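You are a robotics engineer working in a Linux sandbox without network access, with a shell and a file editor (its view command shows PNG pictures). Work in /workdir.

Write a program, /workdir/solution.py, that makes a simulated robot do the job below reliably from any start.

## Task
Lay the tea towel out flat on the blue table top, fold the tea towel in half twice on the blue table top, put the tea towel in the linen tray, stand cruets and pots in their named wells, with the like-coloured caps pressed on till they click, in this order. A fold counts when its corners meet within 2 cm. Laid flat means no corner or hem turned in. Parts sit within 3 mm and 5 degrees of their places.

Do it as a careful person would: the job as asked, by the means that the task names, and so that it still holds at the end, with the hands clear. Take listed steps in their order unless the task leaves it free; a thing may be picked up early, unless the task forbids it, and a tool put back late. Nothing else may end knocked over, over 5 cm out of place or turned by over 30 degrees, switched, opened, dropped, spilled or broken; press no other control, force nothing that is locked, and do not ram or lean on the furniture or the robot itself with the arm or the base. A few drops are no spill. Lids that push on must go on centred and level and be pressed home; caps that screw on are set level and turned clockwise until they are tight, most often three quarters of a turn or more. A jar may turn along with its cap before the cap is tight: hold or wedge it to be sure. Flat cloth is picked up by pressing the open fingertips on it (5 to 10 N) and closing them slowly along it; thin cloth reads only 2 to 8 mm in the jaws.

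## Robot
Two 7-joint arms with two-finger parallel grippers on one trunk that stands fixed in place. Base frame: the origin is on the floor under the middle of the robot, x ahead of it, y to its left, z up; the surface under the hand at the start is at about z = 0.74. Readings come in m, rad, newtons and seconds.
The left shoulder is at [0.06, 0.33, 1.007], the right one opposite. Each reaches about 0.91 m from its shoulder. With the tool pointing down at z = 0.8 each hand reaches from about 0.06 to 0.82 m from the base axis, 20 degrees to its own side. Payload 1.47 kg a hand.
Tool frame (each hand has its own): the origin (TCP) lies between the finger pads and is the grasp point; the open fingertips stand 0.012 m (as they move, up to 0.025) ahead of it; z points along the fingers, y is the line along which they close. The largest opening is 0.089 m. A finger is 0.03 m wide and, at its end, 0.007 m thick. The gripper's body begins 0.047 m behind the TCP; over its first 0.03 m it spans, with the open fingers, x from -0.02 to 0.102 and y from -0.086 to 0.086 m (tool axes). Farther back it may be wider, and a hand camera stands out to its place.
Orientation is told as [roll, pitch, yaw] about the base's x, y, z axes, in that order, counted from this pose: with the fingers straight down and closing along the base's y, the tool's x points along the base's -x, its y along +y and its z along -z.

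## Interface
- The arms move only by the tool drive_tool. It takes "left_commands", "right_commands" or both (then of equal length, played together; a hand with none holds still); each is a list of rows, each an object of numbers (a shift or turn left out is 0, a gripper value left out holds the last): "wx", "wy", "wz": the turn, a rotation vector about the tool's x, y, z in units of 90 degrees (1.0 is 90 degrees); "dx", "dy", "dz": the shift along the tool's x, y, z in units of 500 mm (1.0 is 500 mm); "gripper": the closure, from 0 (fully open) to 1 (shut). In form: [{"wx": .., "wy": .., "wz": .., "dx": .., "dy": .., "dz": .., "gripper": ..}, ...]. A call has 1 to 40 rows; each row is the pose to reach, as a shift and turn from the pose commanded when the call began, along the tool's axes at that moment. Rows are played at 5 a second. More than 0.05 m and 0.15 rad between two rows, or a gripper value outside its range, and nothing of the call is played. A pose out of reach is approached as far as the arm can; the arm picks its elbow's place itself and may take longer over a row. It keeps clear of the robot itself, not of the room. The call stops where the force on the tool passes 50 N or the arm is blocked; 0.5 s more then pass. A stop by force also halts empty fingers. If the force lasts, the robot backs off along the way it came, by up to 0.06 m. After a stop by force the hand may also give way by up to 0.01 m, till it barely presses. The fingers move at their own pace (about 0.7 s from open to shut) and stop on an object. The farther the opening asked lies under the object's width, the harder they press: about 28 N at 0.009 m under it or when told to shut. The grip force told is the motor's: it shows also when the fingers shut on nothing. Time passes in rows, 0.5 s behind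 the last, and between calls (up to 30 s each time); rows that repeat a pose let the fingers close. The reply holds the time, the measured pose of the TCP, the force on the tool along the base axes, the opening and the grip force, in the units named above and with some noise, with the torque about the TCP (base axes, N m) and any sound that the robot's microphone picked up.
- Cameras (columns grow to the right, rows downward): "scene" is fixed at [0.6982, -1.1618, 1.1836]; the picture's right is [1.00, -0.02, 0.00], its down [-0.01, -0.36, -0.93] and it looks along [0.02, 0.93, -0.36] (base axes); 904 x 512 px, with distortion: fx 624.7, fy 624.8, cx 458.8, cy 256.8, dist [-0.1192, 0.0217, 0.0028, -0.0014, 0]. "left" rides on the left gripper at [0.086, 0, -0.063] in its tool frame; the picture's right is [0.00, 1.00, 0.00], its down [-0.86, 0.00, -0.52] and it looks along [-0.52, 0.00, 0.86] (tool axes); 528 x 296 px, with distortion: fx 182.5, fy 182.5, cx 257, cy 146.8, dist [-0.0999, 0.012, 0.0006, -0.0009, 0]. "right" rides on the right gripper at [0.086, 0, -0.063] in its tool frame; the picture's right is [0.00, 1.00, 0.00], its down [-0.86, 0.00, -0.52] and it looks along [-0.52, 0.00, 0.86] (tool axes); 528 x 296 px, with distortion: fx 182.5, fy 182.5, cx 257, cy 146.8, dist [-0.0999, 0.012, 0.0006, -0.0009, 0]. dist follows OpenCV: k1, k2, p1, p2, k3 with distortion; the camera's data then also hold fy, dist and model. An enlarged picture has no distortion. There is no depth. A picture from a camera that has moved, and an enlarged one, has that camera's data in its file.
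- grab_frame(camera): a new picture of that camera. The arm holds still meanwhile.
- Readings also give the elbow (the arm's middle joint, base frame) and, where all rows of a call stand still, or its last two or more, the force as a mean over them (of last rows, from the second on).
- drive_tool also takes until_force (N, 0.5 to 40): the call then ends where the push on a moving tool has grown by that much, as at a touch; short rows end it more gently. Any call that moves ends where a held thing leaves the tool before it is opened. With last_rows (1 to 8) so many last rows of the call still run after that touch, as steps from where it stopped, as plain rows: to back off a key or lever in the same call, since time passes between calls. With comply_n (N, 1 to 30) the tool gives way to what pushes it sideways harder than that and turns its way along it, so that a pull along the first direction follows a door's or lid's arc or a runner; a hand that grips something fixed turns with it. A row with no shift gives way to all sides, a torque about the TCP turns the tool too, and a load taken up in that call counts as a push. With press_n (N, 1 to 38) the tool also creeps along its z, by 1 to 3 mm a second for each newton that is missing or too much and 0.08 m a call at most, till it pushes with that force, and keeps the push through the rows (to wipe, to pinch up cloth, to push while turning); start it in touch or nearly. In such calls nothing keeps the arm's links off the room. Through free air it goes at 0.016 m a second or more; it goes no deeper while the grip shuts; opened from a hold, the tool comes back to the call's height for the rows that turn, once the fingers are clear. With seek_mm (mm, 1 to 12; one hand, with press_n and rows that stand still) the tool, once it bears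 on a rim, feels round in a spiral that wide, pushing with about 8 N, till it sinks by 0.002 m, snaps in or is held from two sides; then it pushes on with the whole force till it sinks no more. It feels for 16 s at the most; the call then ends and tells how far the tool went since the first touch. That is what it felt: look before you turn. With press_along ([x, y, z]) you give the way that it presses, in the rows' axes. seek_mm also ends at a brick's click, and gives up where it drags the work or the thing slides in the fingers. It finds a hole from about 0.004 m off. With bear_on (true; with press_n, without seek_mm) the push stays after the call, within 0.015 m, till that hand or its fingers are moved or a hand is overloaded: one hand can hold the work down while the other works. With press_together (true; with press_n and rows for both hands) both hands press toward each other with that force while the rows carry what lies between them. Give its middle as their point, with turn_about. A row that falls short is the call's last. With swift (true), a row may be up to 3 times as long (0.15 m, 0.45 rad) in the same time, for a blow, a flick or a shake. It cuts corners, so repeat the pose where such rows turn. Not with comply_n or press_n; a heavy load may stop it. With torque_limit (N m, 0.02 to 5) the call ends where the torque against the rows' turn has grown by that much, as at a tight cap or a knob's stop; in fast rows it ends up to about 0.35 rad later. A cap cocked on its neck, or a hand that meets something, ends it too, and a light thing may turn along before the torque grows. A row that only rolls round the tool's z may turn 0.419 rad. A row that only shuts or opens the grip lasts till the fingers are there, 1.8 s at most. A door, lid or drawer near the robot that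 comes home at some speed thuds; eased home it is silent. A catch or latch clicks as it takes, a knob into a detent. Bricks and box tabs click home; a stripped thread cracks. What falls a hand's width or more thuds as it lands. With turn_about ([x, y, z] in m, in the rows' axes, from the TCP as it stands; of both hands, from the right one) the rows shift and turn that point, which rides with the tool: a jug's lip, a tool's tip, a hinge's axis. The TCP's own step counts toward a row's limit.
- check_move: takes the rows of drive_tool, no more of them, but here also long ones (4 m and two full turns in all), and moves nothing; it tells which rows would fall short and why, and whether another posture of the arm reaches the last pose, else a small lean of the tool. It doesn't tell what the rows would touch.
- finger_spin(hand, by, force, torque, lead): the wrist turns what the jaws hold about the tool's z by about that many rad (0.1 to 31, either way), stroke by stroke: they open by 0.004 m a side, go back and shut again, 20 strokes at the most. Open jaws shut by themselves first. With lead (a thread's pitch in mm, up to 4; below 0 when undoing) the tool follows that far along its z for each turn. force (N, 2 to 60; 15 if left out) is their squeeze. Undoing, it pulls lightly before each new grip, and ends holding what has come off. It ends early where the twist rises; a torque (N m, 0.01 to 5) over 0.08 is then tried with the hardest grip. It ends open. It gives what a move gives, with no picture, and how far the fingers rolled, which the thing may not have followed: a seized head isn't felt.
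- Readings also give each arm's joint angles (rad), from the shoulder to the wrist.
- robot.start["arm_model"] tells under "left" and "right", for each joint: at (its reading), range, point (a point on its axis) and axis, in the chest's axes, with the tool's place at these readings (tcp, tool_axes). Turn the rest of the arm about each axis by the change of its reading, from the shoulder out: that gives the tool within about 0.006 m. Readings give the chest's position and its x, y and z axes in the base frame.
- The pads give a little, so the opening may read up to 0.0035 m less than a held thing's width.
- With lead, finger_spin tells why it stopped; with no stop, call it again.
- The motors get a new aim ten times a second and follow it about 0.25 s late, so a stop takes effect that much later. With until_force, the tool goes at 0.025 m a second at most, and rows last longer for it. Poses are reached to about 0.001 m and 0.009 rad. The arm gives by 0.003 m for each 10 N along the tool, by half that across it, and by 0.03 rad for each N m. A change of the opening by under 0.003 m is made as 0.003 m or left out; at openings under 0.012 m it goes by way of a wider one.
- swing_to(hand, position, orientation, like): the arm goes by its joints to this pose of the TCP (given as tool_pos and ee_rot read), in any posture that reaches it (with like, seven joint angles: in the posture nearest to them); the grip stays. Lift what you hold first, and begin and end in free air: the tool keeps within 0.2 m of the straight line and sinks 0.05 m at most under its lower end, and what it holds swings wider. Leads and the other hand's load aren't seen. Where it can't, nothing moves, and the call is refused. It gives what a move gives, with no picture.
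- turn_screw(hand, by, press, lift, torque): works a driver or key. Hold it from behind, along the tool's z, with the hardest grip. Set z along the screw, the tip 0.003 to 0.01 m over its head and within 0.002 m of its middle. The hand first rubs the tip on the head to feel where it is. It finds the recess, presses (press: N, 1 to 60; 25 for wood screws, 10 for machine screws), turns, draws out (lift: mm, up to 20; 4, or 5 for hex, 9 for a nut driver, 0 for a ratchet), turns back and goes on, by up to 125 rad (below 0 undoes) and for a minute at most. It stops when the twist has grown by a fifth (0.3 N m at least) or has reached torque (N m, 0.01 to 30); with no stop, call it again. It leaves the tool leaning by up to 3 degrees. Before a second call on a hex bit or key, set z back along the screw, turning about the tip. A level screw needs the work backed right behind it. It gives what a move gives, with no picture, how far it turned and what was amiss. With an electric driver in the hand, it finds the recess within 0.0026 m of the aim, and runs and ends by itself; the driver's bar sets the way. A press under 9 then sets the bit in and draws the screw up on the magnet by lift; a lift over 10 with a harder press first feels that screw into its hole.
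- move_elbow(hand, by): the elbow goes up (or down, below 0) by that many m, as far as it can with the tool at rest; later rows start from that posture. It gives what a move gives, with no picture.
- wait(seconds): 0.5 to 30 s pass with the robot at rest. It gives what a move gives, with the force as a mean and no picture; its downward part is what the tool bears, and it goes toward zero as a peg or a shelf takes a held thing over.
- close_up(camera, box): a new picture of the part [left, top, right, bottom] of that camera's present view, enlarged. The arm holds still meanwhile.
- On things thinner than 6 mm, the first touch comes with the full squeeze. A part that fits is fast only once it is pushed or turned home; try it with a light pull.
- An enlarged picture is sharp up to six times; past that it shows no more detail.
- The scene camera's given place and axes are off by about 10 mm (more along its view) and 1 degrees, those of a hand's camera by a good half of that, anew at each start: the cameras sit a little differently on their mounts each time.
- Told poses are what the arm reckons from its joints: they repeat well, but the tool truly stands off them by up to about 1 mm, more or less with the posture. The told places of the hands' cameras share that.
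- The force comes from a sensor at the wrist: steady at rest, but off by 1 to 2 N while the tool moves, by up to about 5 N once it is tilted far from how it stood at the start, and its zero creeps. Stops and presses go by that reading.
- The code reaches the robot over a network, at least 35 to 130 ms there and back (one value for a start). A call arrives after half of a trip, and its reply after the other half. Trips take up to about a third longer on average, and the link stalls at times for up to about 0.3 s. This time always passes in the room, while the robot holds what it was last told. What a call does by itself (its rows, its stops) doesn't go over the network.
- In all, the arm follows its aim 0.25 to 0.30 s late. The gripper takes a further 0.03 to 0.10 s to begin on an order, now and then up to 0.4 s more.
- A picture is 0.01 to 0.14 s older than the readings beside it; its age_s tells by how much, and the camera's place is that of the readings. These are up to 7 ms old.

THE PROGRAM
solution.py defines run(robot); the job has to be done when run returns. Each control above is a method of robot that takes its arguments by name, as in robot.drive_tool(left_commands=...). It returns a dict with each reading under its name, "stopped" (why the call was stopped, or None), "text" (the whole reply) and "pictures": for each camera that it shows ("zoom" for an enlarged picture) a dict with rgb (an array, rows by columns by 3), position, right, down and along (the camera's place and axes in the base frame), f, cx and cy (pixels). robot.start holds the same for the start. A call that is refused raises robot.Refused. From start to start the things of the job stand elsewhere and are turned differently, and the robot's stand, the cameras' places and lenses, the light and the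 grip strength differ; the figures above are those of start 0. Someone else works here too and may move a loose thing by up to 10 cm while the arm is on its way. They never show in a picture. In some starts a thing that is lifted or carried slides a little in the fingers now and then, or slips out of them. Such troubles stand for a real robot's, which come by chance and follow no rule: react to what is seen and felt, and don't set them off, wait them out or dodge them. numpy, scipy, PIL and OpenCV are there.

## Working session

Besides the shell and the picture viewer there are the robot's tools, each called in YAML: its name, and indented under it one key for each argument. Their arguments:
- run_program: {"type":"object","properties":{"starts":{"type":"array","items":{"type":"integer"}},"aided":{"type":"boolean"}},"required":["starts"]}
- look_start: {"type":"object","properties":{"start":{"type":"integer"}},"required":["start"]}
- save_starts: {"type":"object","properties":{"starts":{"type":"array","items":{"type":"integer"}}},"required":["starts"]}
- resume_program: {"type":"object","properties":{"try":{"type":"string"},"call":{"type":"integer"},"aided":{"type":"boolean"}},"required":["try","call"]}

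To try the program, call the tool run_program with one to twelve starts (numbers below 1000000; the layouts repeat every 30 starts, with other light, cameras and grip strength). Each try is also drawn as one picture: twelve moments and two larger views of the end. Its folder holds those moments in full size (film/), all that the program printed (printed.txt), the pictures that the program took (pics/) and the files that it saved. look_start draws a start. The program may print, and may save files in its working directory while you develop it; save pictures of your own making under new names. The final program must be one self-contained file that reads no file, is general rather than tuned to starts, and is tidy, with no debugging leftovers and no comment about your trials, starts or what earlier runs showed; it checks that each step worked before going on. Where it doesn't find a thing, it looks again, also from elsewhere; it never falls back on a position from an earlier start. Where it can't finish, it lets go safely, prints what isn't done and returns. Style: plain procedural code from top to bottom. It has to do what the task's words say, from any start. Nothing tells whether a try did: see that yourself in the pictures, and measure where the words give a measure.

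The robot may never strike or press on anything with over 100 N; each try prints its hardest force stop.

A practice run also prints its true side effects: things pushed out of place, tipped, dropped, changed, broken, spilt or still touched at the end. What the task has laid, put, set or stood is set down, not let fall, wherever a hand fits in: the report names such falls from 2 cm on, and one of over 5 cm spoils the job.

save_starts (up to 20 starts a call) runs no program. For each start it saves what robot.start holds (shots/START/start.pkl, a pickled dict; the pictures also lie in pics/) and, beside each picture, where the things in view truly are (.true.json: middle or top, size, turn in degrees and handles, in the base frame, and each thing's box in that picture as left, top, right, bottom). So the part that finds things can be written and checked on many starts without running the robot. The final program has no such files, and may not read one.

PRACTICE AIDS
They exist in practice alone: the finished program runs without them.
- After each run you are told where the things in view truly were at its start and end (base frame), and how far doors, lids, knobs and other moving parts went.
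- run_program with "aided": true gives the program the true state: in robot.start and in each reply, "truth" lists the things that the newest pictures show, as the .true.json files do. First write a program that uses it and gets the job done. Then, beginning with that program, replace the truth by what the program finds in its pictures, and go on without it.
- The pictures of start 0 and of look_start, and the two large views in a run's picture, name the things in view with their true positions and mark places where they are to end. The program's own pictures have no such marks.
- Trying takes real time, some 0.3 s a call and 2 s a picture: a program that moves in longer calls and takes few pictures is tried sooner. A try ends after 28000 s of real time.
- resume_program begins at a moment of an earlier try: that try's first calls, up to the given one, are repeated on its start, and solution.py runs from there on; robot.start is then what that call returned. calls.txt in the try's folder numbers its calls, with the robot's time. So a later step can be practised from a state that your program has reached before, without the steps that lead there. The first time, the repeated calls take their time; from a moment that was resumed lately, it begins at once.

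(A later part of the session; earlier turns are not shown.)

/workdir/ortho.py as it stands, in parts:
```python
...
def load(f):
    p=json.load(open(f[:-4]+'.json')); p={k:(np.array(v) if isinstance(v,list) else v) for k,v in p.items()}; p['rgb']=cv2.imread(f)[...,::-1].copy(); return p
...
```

run_program:
  starts: [0,3,4,5,7,8,10,12,17,24,26,29]
  aided: true

```text
start 0: the program ran to its end; ended at 35 s after 32 calls; force stops 0; side effects: none; picture: runs/009_start0/film.png
truly, at the start (base frame, m): tea towel middle [0.587, -0.026, 0.761], its own corners [[0.717, -0.022, 0.742], [0.633, 0.023, 0.741], [0.48, -0.128, 0.743], [0.536, -0.037, 0.765]], 20% lying open; blue table top top [0.73, -0.05, 0.74], turned 90.0 degrees; linen tray top [0.635, 0.284, 0.745], turned -169.0 degrees; wooden cruet stand middle [0.7, -0.28, 0.752], turned -64.0 degrees; oil cruet middle [0.447, -0.491, 0.791], turned -36.0 degrees; vinegar cruet middle [0.532, -0.456, 0.791], turned 26.0 degrees; salt pot middle [0.447, -0.415, 0.77], turned 53.0 degrees; pepper pot middle [0.502, -0.56, 0.77], turned 71.0 degrees; green cruet cap middle [0.485, -0.32, 0.75], turned 74.0 degrees; purple cruet cap middle [0.532, -0.201, 0.75], turned -57.0 degrees; linen tray middle [0.635, 0.284, 0.765], turned -169.0 degrees; red thumb nut middle [0.52, -0.69, 0.748], turned 90.0 degrees; red thumb nut middle [0.61, -0.69, 0.748], turned 90.0 degrees
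truly, at the end (base frame, m): tea towel middle [0.587, -0.026, 0.761], its own corners [[0.717, -0.022, 0.742], [0.633, 0.023, 0.741], [0.48, -0.128, 0.743], [0.536, -0.037, 0.765]], 20% lying open; blue table top top [0.73, -0.05, 0.74], turned 90.0 degrees; linen tray top [0.635, 0.284, 0.745], turned -169.0 degrees; wooden cruet stand middle [0.7, -0.28, 0.752], turned -64.0 degrees; oil cruet middle [0.447, -0.491, 0.791], turned -36.0 degrees; vinegar cruet middle [0.532, -0.456, 0.791], turned 26.0 degrees; salt pot middle [0.447, -0.415, 0.77], turned 53.0 degrees; pepper pot middle [0.502, -0.56, 0.77], turned 71.0 degrees; green cruet cap middle [0.485, -0.32, 0.75], turned 74.0 degrees; purple cruet cap middle [0.532, -0.201, 0.75], turned -57.0 degrees; linen tray middle [0.635, 0.284, 0.765], turned -169.0 degrees; red thumb nut middle [0.61, -0.69, 0.748], turned 90.0 degrees

start 3: the program ran to its end; ended at 39 s after 32 calls; force stops 0; side effects: none; picture: runs/009_start3/film.png
truly, at the start (base frame, m): tea towel middle [0.542, 0.002, 0.76], its own corners [[0.653, 0.053, 0.742], [0.556, 0.077, 0.741], [0.479, -0.133, 0.744], [0.497, 0.016, 0.758]], 19% lying open; blue table top top [0.73, 0.0, 0.74], turned 90.0 degrees; linen tray top [0.672, 0.352, 0.745], turned -157.0 degrees; wooden cruet stand middle [0.814, -0.314, 0.752], turned -67.0 degrees; oil cruet middle [0.555, -0.322, 0.791], turned -89.0 degrees; vinegar cruet middle [0.535, -0.169, 0.791], turned -104.0 degrees; salt pot middle [0.416, -0.474, 0.77], turned 164.0 degrees; pepper pot middle [0.611, -0.409, 0.77], turned 161.0 degrees; green cruet cap middle [0.682, -0.153, 0.75], turned 85.0 degrees; purple cruet cap middle [0.518, -0.236,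 0.75], turned 163.0 degrees; red thumb nut middle [0.52, -0.64, 0.748], turned 90.0 degrees; red thumb nut middle [0.61, -0.64, 0.748], turned 90.0 degrees
truly, at the end (base frame, m): tea towel middle [0.542, 0.002, 0.76], its own corners [[0.653, 0.053, 0.742], [0.556, 0.077, 0.741], [0.479, -0.133, 0.744], [0.497, 0.016, 0.758]], 19% lying open; blue table top top [0.73, 0.0, 0.74], turned 90.0 degrees; linen tray top [0.672, 0.352, 0.745], turned -157.0 degrees; wooden cruet stand middle [0.814, -0.314, 0.752], turned -67.0 degrees; oil cruet middle [0.555, -0.322, 0.791], turned -89.0 degrees; vinegar cruet middle [0.535, -0.169, 0.791], turned -104.0 degrees; salt pot middle [0.416, -0.474, 0.77], turned 164.0 degrees; pepper pot middle [0.611, -0.409, 0.77], turned 161.0 degrees; green cruet cap middle [0.682, -0.153, 0.75], turned 85.0 degrees; purple cruet cap middle [0.518, -0.236, 0.75], turned 163.0 degrees; red thumb nut middle [0.61, -0.64, 0.748], turned 90.0 degrees; linen tray middle [0.672, 0.352, 0.765], turned -157.0 degrees; silver trough middle [0.68, -0.703, 0.748], turned -90.0 degrees; red thumb nut middle [0.52, -0.64, 0.748], turned 90.0 degrees

start 4: the program ran to its end; ended at 34 s after 32 calls; force stops 0; side effects: none; picture: runs/009_start4/film.png
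truly, at the start (base frame, m): tea towel middle [0.581, -0.077, 0.76], its own corners [[0.7, -0.074, 0.743], [0.62, -0.029, 0.741], [0.474, -0.183, 0.749], [0.532, -0.075, 0.779]], 20% lying open; blue table top top [0.68, -0.05, 0.74], turned 90.0 degrees; linen tray top [0.518, 0.336, 0.745], turned 176.0 degrees; wooden cruet stand middle [0.682, -0.293, 0.752], turned 78.0 degrees; oil cruet middle [0.489, -0.485, 0.791], turned 133.0 degrees; vinegar cruet middle [0.389, -0.595, 0.791], turned 31.0 degrees; salt pot middle [0.625, -0.457, 0.77], turned 13.0 degrees; pepper pot middle [0.471, -0.286, 0.77], turned -93.0 degrees; green cruet cap middle [0.414, -0.479, 0.75], turned -149.0 degrees; purple cruet cap middle [0.531, -0.345, 0.75], turned 52.0 degrees; red thumb nut middle [0.47, -0.69, 0.748], turned 90.0 degrees; red thumb nut middle [0.56, -0.69, 0.748], turned 90.0 degrees; silver trough middle [0.45, -0.753, 0.748], turned -90.0 degrees; linen tray middle [0.518, 0.336, 0.765], turned 176.0 degrees
truly, at the end (base frame, m): tea towel middle [0.581, -0.077, 0.76], its own corners [[0.7, -0.074, 0.743], [0.62, -0.029, 0.741], [0.474, -0.183, 0.749], [0.532, -0.075, 0.779]], 20% lying open; blue table top top [0.68, -0.05, 0.74], turned 90.0 degrees; wooden cruet stand middle [0.682, -0.293, 0.752], turned 78.0 degrees; oil cruet middle [0.489, -0.485, 0.791], turned 133.0 degrees; vinegar cruet middle [0.389, -0.595, 0.791], turned 31.0 degrees; salt pot middle [0.625, -0.457, 0.77], turned 13.0 degrees; pepper pot middle [0.471, -0.286, 0.77], turned -93.0 degrees; green cruet cap middle [0.414, -0.479, 0.75], turned -149.0 degrees; purple cruet cap middle [0.531, -0.345, 0.75], turned 52.0 degrees; linen tray middle [0.518, 0.336, 0.765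], turned 176.0 degrees; red thumb nut middle [0.56, -0.69, 0.748], turned 90.0 degrees

start 5: the program ran to its end; ended at 41 s after 32 calls; force stops 0; side effects: none; picture: runs/009_start5/film.png
truly, at the start (base frame, m): tea towel middle [0.383, -0.003, 0.76], its own corners [[0.509, 0.019, 0.742], [0.419, 0.047, 0.741], [0.277, -0.126, 0.745], [0.336, -0.026, 0.758]], 20% lying open; blue table top top [0.58, 0.05, 0.74], turned 90.0 degrees; linen tray top [0.564, 0.334, 0.745], turned -156.0 degrees; wooden cruet stand middle [0.679, -0.36, 0.752], turned 118.0 degrees; oil cruet middle [0.326, -0.401, 0.791], turned 71.0 degrees; vinegar cruet middle [0.297, -0.152, 0.791], turned 153.0 degrees; salt pot middle [0.468, -0.351, 0.77], turned -114.0 degrees; pepper pot middle [0.517, -0.095, 0.77], turned -41.0 degrees; green cruet cap middle [0.491, -0.227, 0.75], turned 52.0 degrees; purple cruet cap middle [0.343, -0.222, 0.75], turned 53.0 degrees; linen tray middle [0.564, 0.334, 0.765], turned -156.0 degrees
truly, at the end (base frame, m): tea towel middle [0.383, -0.003, 0.76], its own corners [[0.509, 0.019, 0.742], [0.419, 0.047, 0.741], [0.277, -0.126, 0.745], [0.336, -0.026, 0.758]], 20% lying open; blue table top top [0.58, 0.05, 0.74], turned 90.0 degrees; wooden cruet stand middle [0.679, -0.36, 0.752], turned 118.0 degrees; oil cruet middle [0.326, -0.401, 0.791], turned 71.0 degrees; vinegar cruet middle [0.297, -0.152, 0.791], turned 153.0 degrees; salt pot middle [0.468, -0.351, 0.77], turned -114.0 degrees; pepper pot middle [0.517, -0.095, 0.77], turned -41.0 degrees; green cruet cap middle [0.491, -0.227, 0.75], turned 52.0 degrees; purple cruet cap middle [0.343, -0.222, 0.75], turned 53.0 degrees; red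 thumb nut middle [0.46, -0.59, 0.748], turned 90.0 degrees; silver trough middle [0.53, -0.653, 0.748], turned -90.0 degrees; linen tray middle [0.564, 0.334, 0.765], turned -156.0 degrees; red thumb nut middle [0.37, -0.59, 0.748], turned 90.0 degrees; silver trough middle [0.53, -0.719, 0.748], turned -90.0 degrees; silver trough middle [0.35, -0.653, 0.748], turned -90.0 degrees

start 7: the program ran to its end; ended at 34 s after 32 calls; force stops 0; side effects: none; picture: runs/009_start7/film.png
truly, at the start (base frame, m): tea towel middle [0.634, 0.037, 0.758], its own corners [[0.765, 0.062, 0.741], [0.675, 0.086, 0.741], [0.514, -0.063, 0.777], [0.531, -0.071, 0.758]], 22% lying open; blue table top top [0.78, 0.05, 0.74], turned 90.0 degrees; linen tray top [0.695, 0.412, 0.745], turned -174.0 degrees; wooden cruet stand middle [0.734, -0.323, 0.752], turned -91.0 degrees; oil cruet middle [0.601, -0.362, 0.791], turned 176.0 degrees; vinegar cruet middle [0.496, -0.307, 0.791], turned 77.0 degrees; salt pot middle [0.538, -0.413, 0.77], turned -29.0 degrees; pepper pot middle [0.613, -0.167, 0.77], turned -3.0 degrees; green cruet cap middle [0.635, -0.446, 0.75], turned 177.0 degrees; purple cruet cap middle [0.73, -0.172, 0.75], turned 51.0 degrees; red thumb nut middle [0.57, -0.59, 0.748], turned 90.0 degrees; red thumb nut middle [0.66, -0.59, 0.748], turned 90.0 degrees; silver trough middle [0.55, -0.653, 0.748], turned -90.0 degrees
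truly, at the end (base frame, m): tea towel middle [0.634, 0.037, 0.758], its own corners [[0.765, 0.062, 0.741], [0.675, 0.086, 0.741], [0.514, -0.063, 0.777], [0.531, -0.071, 0.758]], 22% lying open; blue table top top [0.78, 0.05, 0.74], turned 90.0 degrees; linen tray top [0.695, 0.412, 0.745], turned -174.0 degrees; wooden cruet stand middle [0.734, -0.323, 0.752], turned -91.0 degrees; oil cruet middle [0.601, -0.362, 0.791], turned 176.0 degrees; vinegar cruet middle [0.496, -0.307, 0.791], turned 77.0 degrees; salt pot middle [0.538, -0.413, 0.77], turned -29.0 degrees; pepper pot middle [0.613, -0.167, 0.77], turned -3.0 degrees; green cruet cap middle [0.635, -0.446, 0.75], turned 177.0 degrees; purple cruet cap middle [0.73, -0.172, 0.75], turned 51.0 degrees; red thumb nut middle [0.66, -0.59, 0.748], turned 90.0 degrees; red thumb nut middle [0.57, -0.59, 0.748], turned 90.0 degrees; silver trough middle [0.73, -0.653, 0.748], turned -90.0 degrees; silver trough middle [0.55, -0.653, 0.748], turned -90.0 degrees; silver trough middle [0.73, -0.719, 0.748], turned -90.0 degrees; linen tray middle [0.695, 0.412, 0.765], turned -174.0 degrees

start 8: the program ran to its end; ended at 38 s after 32 calls; force stops 0; side effects: none; picture: runs/009_start8/film.png
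truly, at the start (base frame, m): tea towel middle [0.497, 0.132, 0.762], its own corners [[0.614, 0.165, 0.743], [0.523, 0.195, 0.741], [0.409, 0.01, 0.746], [0.452, 0.121, 0.768]], 20% lying open; blue table top top [0.63, 0.1, 0.74], turned 90.0 degrees; linen tray top [0.471, 0.424, 0.745], turned -178.0 degrees; wooden cruet stand middle [0.759, -0.173, 0.752], turned 89.0 degrees; oil cruet middle [0.636, -0.116, 0.791], turned -167.0 degrees; vinegar cruet middle [0.4, -0.195, 0.791], turned 37.0 degrees; salt pot middle [0.449, -0.091, 0.77], turned 109.0 degrees; pepper pot middle [0.315, -0.258, 0.77], turned -142.0 degrees; green cruet cap middle [0.677, -0.311, 0.75], turned -151.0 degrees; purple cruet cap middle [0.369, -0.371, 0.75], turned -51.0 degrees; red thumb nut middle [0.42, -0.54, 0.748], turned 90.0 degrees; linen tray middle [0.471, 0.424, 0.765], turned -178.0 degrees
truly, at the end (base frame, m): tea towel middle [0.497, 0.132, 0.762], its own corners [[0.614, 0.165, 0.743], [0.523, 0.195, 0.741], [0.409, 0.01, 0.746], [0.452, 0.121, 0.768]], 20% lying open; blue table top top [0.63, 0.1, 0.74], turned 90.0 degrees; wooden cruet stand middle [0.759, -0.173, 0.752], turned 89.0 degrees; oil cruet middle [0.636, -0.116, 0.791], turned -167.0 degrees; vinegar cruet middle [0.4, -0.195, 0.791], turned 37.0 degrees; salt pot middle [0.449, -0.091, 0.77], turned 109.0 degrees; pepper pot middle [0.315, -0.258, 0.77], turned -142.0 degrees; green cruet cap middle [0.677, -0.311, 0.75], turned -151.0 degrees; purple cruet cap middle [0.369, -0.371, 0.75], turned -51.0 degrees; linen tray middle [0.471, 0.424, 0.765], turned -178.0 degrees; red thumb nut middle [0.51, -0.54, 0.748], turned 90.0 degrees

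start 10: the program ran to its end; ended at 37 s after 32 calls; force stops 0; side effects: none; picture: runs/009_start10/film.png
truly, at the start (base frame, m): tea towel middle [0.663, 0.05, 0.76], its own corners [[0.777, 0.065, 0.741], [0.7, 0.105, 0.741], [0.562, -0.065, 0.749], [0.634, 0.111, 0.748]], 20% lying open; blue table top top [0.73, 0.05, 0.74], turned 90.0 degrees; linen tray top [0.612, 0.305, 0.745], turned -162.0 degrees; wooden cruet stand middle [0.822, -0.363, 0.752], turned -133.0 degrees; oil cruet middle [0.437, -0.225, 0.791], turned -32.0 degrees; vinegar cruet middle [0.591, -0.312, 0.791], turned -79.0 degrees; salt pot middle [0.486, -0.421, 0.77], turned 101.0 degrees; pepper pot middle [0.397, -0.394, 0.77], turned -129.0 degrees; green cruet cap middle [0.491, -0.36, 0.75], turned 139.0 degrees; purple cruet cap middle [0.553, -0.076, 0.75], turned -76.0 degrees; linen tray middle [0.612, 0.305, 0.765], turned -162.0 degrees; red thumb nut middle [0.52, -0.59, 0.748], turned 90.0 degrees
truly, at the end (base frame, m): tea towel middle [0.663, 0.05, 0.76], its own corners [[0.777, 0.065, 0.741], [0.7, 0.105, 0.741], [0.562, -0.065, 0.749], [0.634, 0.111, 0.748]], 20% lying open; blue table top top [0.73, 0.05, 0.74], turned 90.0 degrees; linen tray top [0.612, 0.305, 0.745], turned -162.0 degrees; wooden cruet stand middle [0.822, -0.363, 0.752], turned -133.0 degrees; oil cruet middle [0.437, -0.225, 0.791], turned -32.0 degrees; vinegar cruet middle [0.591, -0.312, 0.791], turned -79.0 degrees; salt pot middle [0.486, -0.421, 0.77], turned 101.0 degrees; pepper pot middle [0.397, -0.394, 0.77], turned -129.0 degrees; green cruet cap middle [0.491, -0.36, 0.75], turned 139.0 degrees; purple cruet cap middle [0.553, -0.076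, 0.75], turned -76.0 degrees; red thumb nut middle [0.61, -0.59, 0.748], turned 90.0 degrees; silver trough middle [0.68, -0.653, 0.748], turned -90.0 degrees; red thumb nut middle [0.52, -0.59, 0.748], turned 90.0 degrees; linen tray middle [0.612, 0.305, 0.765], turned -162.0 degrees; silver trough middle [0.68, -0.719, 0.748], turned -90.0 degrees; silver trough middle [0.5, -0.653, 0.748], turned -90.0 degrees

start 12: the program ran to its end; ended at 40 s after 32 calls; force stops 0; side effects: none; picture: runs/009_start12/film.png
truly, at the start (base frame, m): tea towel middle [0.556, -0.058, 0.759], its own corners [[0.676, -0.079, 0.741], [0.598, -0.031, 0.741], [0.411, -0.123, 0.741], [0.451, -0.112, 0.741]], 19% lying open; blue table top top [0.68, -0.05, 0.74], turned 90.0 degrees; linen tray top [0.623, 0.226, 0.745], turned -155.0 degrees; wooden cruet stand middle [0.82, -0.466, 0.752], turned -88.0 degrees; oil cruet middle [0.548, -0.543, 0.791], turned 26.0 degrees; vinegar cruet middle [0.568, -0.238, 0.791], turned 173.0 degrees; salt pot middle [0.417, -0.557, 0.77], turned -13.0 degrees; pepper pot middle [0.376, -0.345, 0.77], turned -36.0 degrees; green cruet cap middle [0.637, -0.319, 0.75], turned 86.0 degrees; purple cruet cap middle [0.435, -0.344, 0.75], turned 64.0 degrees; linen tray middle [0.623, 0.226, 0.765], turned -155.0 degrees
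truly, at the end (base frame, m): tea towel middle [0.556, -0.058, 0.759], its own corners [[0.676, -0.079, 0.741], [0.598, -0.031, 0.741], [0.411, -0.123, 0.741], [0.451, -0.112, 0.741]], 19% lying open; blue table top top [0.68, -0.05, 0.74], turned 90.0 degrees; linen tray top [0.623, 0.226, 0.745], turned -155.0 degrees; wooden cruet stand middle [0.82, -0.466, 0.752], turned -88.0 degrees; oil cruet middle [0.548, -0.543, 0.791], turned 26.0 degrees; vinegar cruet middle [0.568, -0.238, 0.791], turned 173.0 degrees; salt pot middle [0.417, -0.557, 0.77], turned -13.0 degrees; pepper pot middle [0.376, -0.345, 0.77], turned -36.0 degrees; green cruet cap middle [0.637, -0.319, 0.75], turned 86.0 degrees; purple cruet cap middle [0.435, -0.344, 0.75], turned 64.0 degrees; red thumb nut middle [0.56, -0.69, 0.748], turned 90.0 degrees; silver trough middle [0.63, -0.753, 0.748], turned -90.0 degrees; red thumb nut middle [0.47, -0.69, 0.748], turned 90.0 degrees; linen tray middle [0.623, 0.226, 0.765], turned -155.0 degrees; silver trough middle [0.63, -0.819, 0.748], turned -90.0 degrees

start 17: the program ran to its end; ended at 37 s after 32 calls; force stops 0; side effects: none; picture: runs/009_start17/film.png
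truly, at the start (base frame, m): tea towel middle [0.548, -0.056, 0.76], its own corners [[0.67, -0.038, 0.741], [0.579, -0.011, 0.741], [0.434, -0.143, 0.761], [0.506, -0.021, 0.784]], 21% lying open; blue table top top [0.73, -0.05, 0.74], turned 90.0 degrees; linen tray top [0.632, 0.266, 0.745], turned -178.0 degrees; wooden cruet stand middle [0.85, -0.378, 0.752], turned -165.0 degrees; oil cruet middle [0.67, -0.311, 0.791], turned 57.0 degrees; vinegar cruet middle [0.588, -0.254, 0.791], turned -55.0 degrees; salt pot middle [0.545, -0.418, 0.77], turned -154.0 degrees; pepper pot middle [0.472, -0.359, 0.77], turned -89.0 degrees; green cruet cap middle [0.654, -0.535, 0.75], turned 45.0 degrees; purple cruet cap middle [0.449, -0.203, 0.75], turned -96.0 degrees
truly, at the end (base frame, m): tea towel middle [0.548, -0.056, 0.76], its own corners [[0.67, -0.038, 0.741], [0.579, -0.011, 0.741], [0.434, -0.143, 0.761], [0.506, -0.021, 0.784]], 21% lying open; blue table top top [0.73, -0.05, 0.74], turned 90.0 degrees; linen tray top [0.632, 0.266, 0.745], turned -178.0 degrees; wooden cruet stand middle [0.85, -0.378, 0.752], turned -165.0 degrees; oil cruet middle [0.67, -0.311, 0.791], turned 57.0 degrees; vinegar cruet middle [0.588, -0.254, 0.791], turned -55.0 degrees; salt pot middle [0.545, -0.418, 0.77], turned -154.0 degrees; pepper pot middle [0.472, -0.359, 0.77], turned -89.0 degrees; green cruet cap middle [0.654, -0.535, 0.75], turned 45.0 degrees; purple cruet cap middle [0.449, -0.203, 0.75], turned -96.0 degrees; red thumb nut middle [0.61, -0.69, 0.748], turned 90.0 degrees; linen tray middle [0.632, 0.266, 0.765], turned -178.0 degrees; silver trough middle [0.68, -0.753, 0.748], turned -90.0 degrees; red thumb nut middle [0.52, -0.69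, 0.748], turned 90.0 degrees

start 24: the program ran to its end; ended at 35 s after 32 calls; force stops 0; side effects: none; picture: runs/009_start24/film.png
truly, at the start (base frame, m): tea towel middle [0.613, -0.078, 0.758], its own corners [[0.738, -0.064, 0.741], [0.654, -0.026, 0.741], [0.498, -0.196, 0.745], [0.556, -0.089, 0.764]], 24% lying open; linen tray top [0.678, 0.289, 0.745], turned 168.0 degrees; wooden cruet stand middle [0.796, -0.339, 0.752], turned 105.0 degrees; oil cruet middle [0.561, -0.253, 0.791], turned -154.0 degrees; vinegar cruet middle [0.521, -0.37, 0.791], turned 42.0 degrees; salt pot middle [0.613, -0.373, 0.77], turned -172.0 degrees; pepper pot middle [0.615, -0.506, 0.77], turned 160.0 degrees; green cruet cap middle [0.429, -0.4, 0.75], turned -22.0 degrees; purple cruet cap middle [0.505, -0.542, 0.75], turned 135.0 degrees; red thumb nut middle [0.52, -0.69, 0.748], turned 90.0 degrees; red thumb nut middle [0.61, -0.69, 0.748], turned 90.0 degrees
truly, at the end (base frame, m): tea towel middle [0.613, -0.078, 0.758], its own corners [[0.738, -0.064, 0.741], [0.654, -0.026, 0.741], [0.498, -0.196, 0.745], [0.556, -0.089, 0.764]], 24% lying open; blue table top top [0.73, -0.05, 0.74], turned 90.0 degrees; linen tray top [0.678, 0.289, 0.745], turned 168.0 degrees; wooden cruet stand middle [0.796, -0.339, 0.752], turned 105.0 degrees; oil cruet middle [0.561, -0.253, 0.791], turned -154.0 degrees; vinegar cruet middle [0.521, -0.37, 0.791], turned 42.0 degrees; salt pot middle [0.613, -0.373, 0.77], turned -172.0 degrees; pepper pot middle [0.615, -0.506, 0.77], turned 160.0 degrees; green cruet cap middle [0.429, -0.4, 0.75], turned -22.0 degrees; purple cruet cap middle [0.505, -0.542, 0.75], turned 135.0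 degrees; red thumb nut middle [0.61, -0.69, 0.748], turned 90.0 degrees; linen tray middle [0.678, 0.289, 0.765], turned 168.0 degrees; red thumb nut middle [0.52, -0.69, 0.748], turned 90.0 degrees; silver trough middle [0.68, -0.753, 0.748], turned -90.0 degrees

start 26: the program ran to its end; ended at 33 s after 32 calls; force stops 0; side effects: none; picture: runs/009_start26/film.png
truly, at the start (base frame, m): tea towel middle [0.519, -0.026, 0.761], its own corners [[0.641, 0.004, 0.741], [0.551, 0.04, 0.741], [0.452, -0.136, 0.747], [0.424, -0.086, 0.771]], 22% lying open; blue table top top [0.63, 0.05, 0.74], turned 90.0 degrees; linen tray top [0.535, 0.305, 0.745], turned 165.0 degrees; wooden cruet stand middle [0.534, -0.344, 0.752], turned -2.0 degrees; oil cruet middle [0.499, -0.14, 0.791], turned 92.0 degrees; vinegar cruet middle [0.421, -0.274, 0.791], turned 26.0 degrees; salt pot middle [0.378, -0.358, 0.77], turned 165.0 degrees; pepper pot middle [0.375, -0.207, 0.77], turned 173.0 degrees; green cruet cap middle [0.337, -0.454, 0.75], turned 142.0 degrees; purple cruet cap middle [0.321, -0.371, 0.75], turned -49.0 degrees; linen tray middle [0.535, 0.305, 0.765], turned 165.0 degrees
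truly, at the end (base frame, m): tea towel middle [0.519, -0.026, 0.761], its own corners [[0.641, 0.004, 0.741], [0.551, 0.04, 0.741], [0.452, -0.136, 0.747], [0.424, -0.086, 0.771]], 22% lying open; blue table top top [0.63, 0.05, 0.74], turned 90.0 degrees; linen tray top [0.535, 0.305, 0.745], turned 165.0 degrees; wooden cruet stand middle [0.534, -0.344, 0.752], turned -2.0 degrees; oil cruet middle [0.499, -0.14, 0.791], turned 92.0 degrees; vinegar cruet middle [0.421, -0.274, 0.791], turned 26.0 degrees; salt pot middle [0.378, -0.358, 0.77], turned 165.0 degrees; pepper pot middle [0.375, -0.207, 0.77], turned 173.0 degrees; green cruet cap middle [0.337, -0.454, 0.75], turned 142.0 degrees; purple cruet cap middle [0.321, -0.371, 0.75], turned -49.0 degrees; red thumb nut middle [0.51, -0.59, 0.748], turned 90.0 degrees; red thumb nut middle [0.42, -0.59, 0.748], turned 90.0 degrees; silver trough middle [0.4, -0.653, 0.748], turned -90.0 degrees; linen tray middle [0.535, 0.305, 0.765], turned 165.0 degrees; silver trough middle [0.58, -0.653, 0.748], turned -90.0 degrees; silver trough middle [0.4, -0.719, 0.748], turned -90.0 degrees

start 29: the program ran to its end; ended at 35 s after 32 calls; force stops 0; side effects: none; picture: runs/009_start29/film.png
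truly, at the start (base frame, m): tea towel middle [0.499, -0.068, 0.76], its own corners [[0.609, -0.026, 0.741], [0.517, -0.001, 0.741], [0.415, -0.192, 0.765], [0.416, -0.183, 0.749]], 21% lying open; blue table top top [0.68, -0.05, 0.74], turned 90.0 degrees; linen tray top [0.559, 0.203, 0.745], turned -152.0 degrees; wooden cruet stand middle [0.765, -0.285, 0.752], turned 178.0 degrees; oil cruet middle [0.47, -0.18, 0.791], turned 179.0 degrees; vinegar cruet middle [0.453, -0.252, 0.791], turned -74.0 degrees; salt pot middle [0.437, -0.474, 0.77], turned 144.0 degrees; pepper pot middle [0.421, -0.571, 0.77], turned -100.0 degrees; green cruet cap middle [0.604, -0.396, 0.75], turned 166.0 degrees; purple cruet cap middle [0.62, -0.281, 0.75], turned 101.0 degrees; linen tray middle [0.559, 0.203, 0.765], turned -152.0 degrees
truly, at the end (base frame, m): tea towel middle [0.499, -0.068, 0.76], its own corners [[0.609, -0.026, 0.741], [0.517, -0.001, 0.741], [0.415, -0.192, 0.765], [0.416, -0.183, 0.749]], 21% lying open; blue table top top [0.68, -0.05, 0.74], turned 90.0 degrees; linen tray top [0.559, 0.203, 0.745], turned -152.0 degrees; wooden cruet stand middle [0.765, -0.285, 0.752], turned 178.0 degrees; oil cruet middle [0.47, -0.18, 0.791], turned 179.0 degrees; vinegar cruet middle [0.453, -0.252, 0.791], turned -74.0 degrees; salt pot middle [0.437, -0.474, 0.77], turned 144.0 degrees; pepper pot middle [0.421, -0.571, 0.77], turned -100.0 degrees; green cruet cap middle [0.604, -0.396, 0.75], turned 166.0 degrees; purple cruet cap middle [0.62, -0.281, 0.75], turned 101.0 degrees; linen tray middle [0.559, 0.203, 0.765], turned -152.0 degrees
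```

```bash
cd /workdir; grep -h REACH runs/009*/log.txt | cut -c1-200; for d in runs/009*; do grep real $d/log.txt | tail -1; done;  python3 - <<'E'
import pickle,numpy as np,cv2,glob
ims=[]
for f in sorted(glob.glob('runs/009*/shots.pkl')):
    sh=pickle.load(open(f,'rb'))
    ims.append(cv2.resize([p for p in sh if 'stand' in p['tag']][0]['rgb'],(448,251)))
ims+=[cv2.resize(p['rgb'],(448,251)) for p in sh if p['hand']=='right' and 'stand' not in p['tag']]
while len(ims)%4: ims.append(ims[0]*0)
cv2.imwrite('v.png',np.vstack([np.hstack(ims[i:i+4]) for i in range(0,len(ims),4)])[...,::-1])
E
```

```text
 t 33.2 real 70 stop None pics []
 t 34.5 real 63 stop None pics []
 t 37.5 real 75 stop None pics []
 t 35.3 real 67 stop None pics []
 t 33.6 real 71 stop None pics []
 t 31.6 real 67 stop None pics []
 t 33.5 real 63 stop None pics []
 t 37.1 real 67 stop None pics []
 t 32.3 real 68 stop None pics []
 t 38.0 real 67 stop None pics []
 t 31.5 real 61 stop None pics []
 t 35.3 real 71 stop None pics []
```

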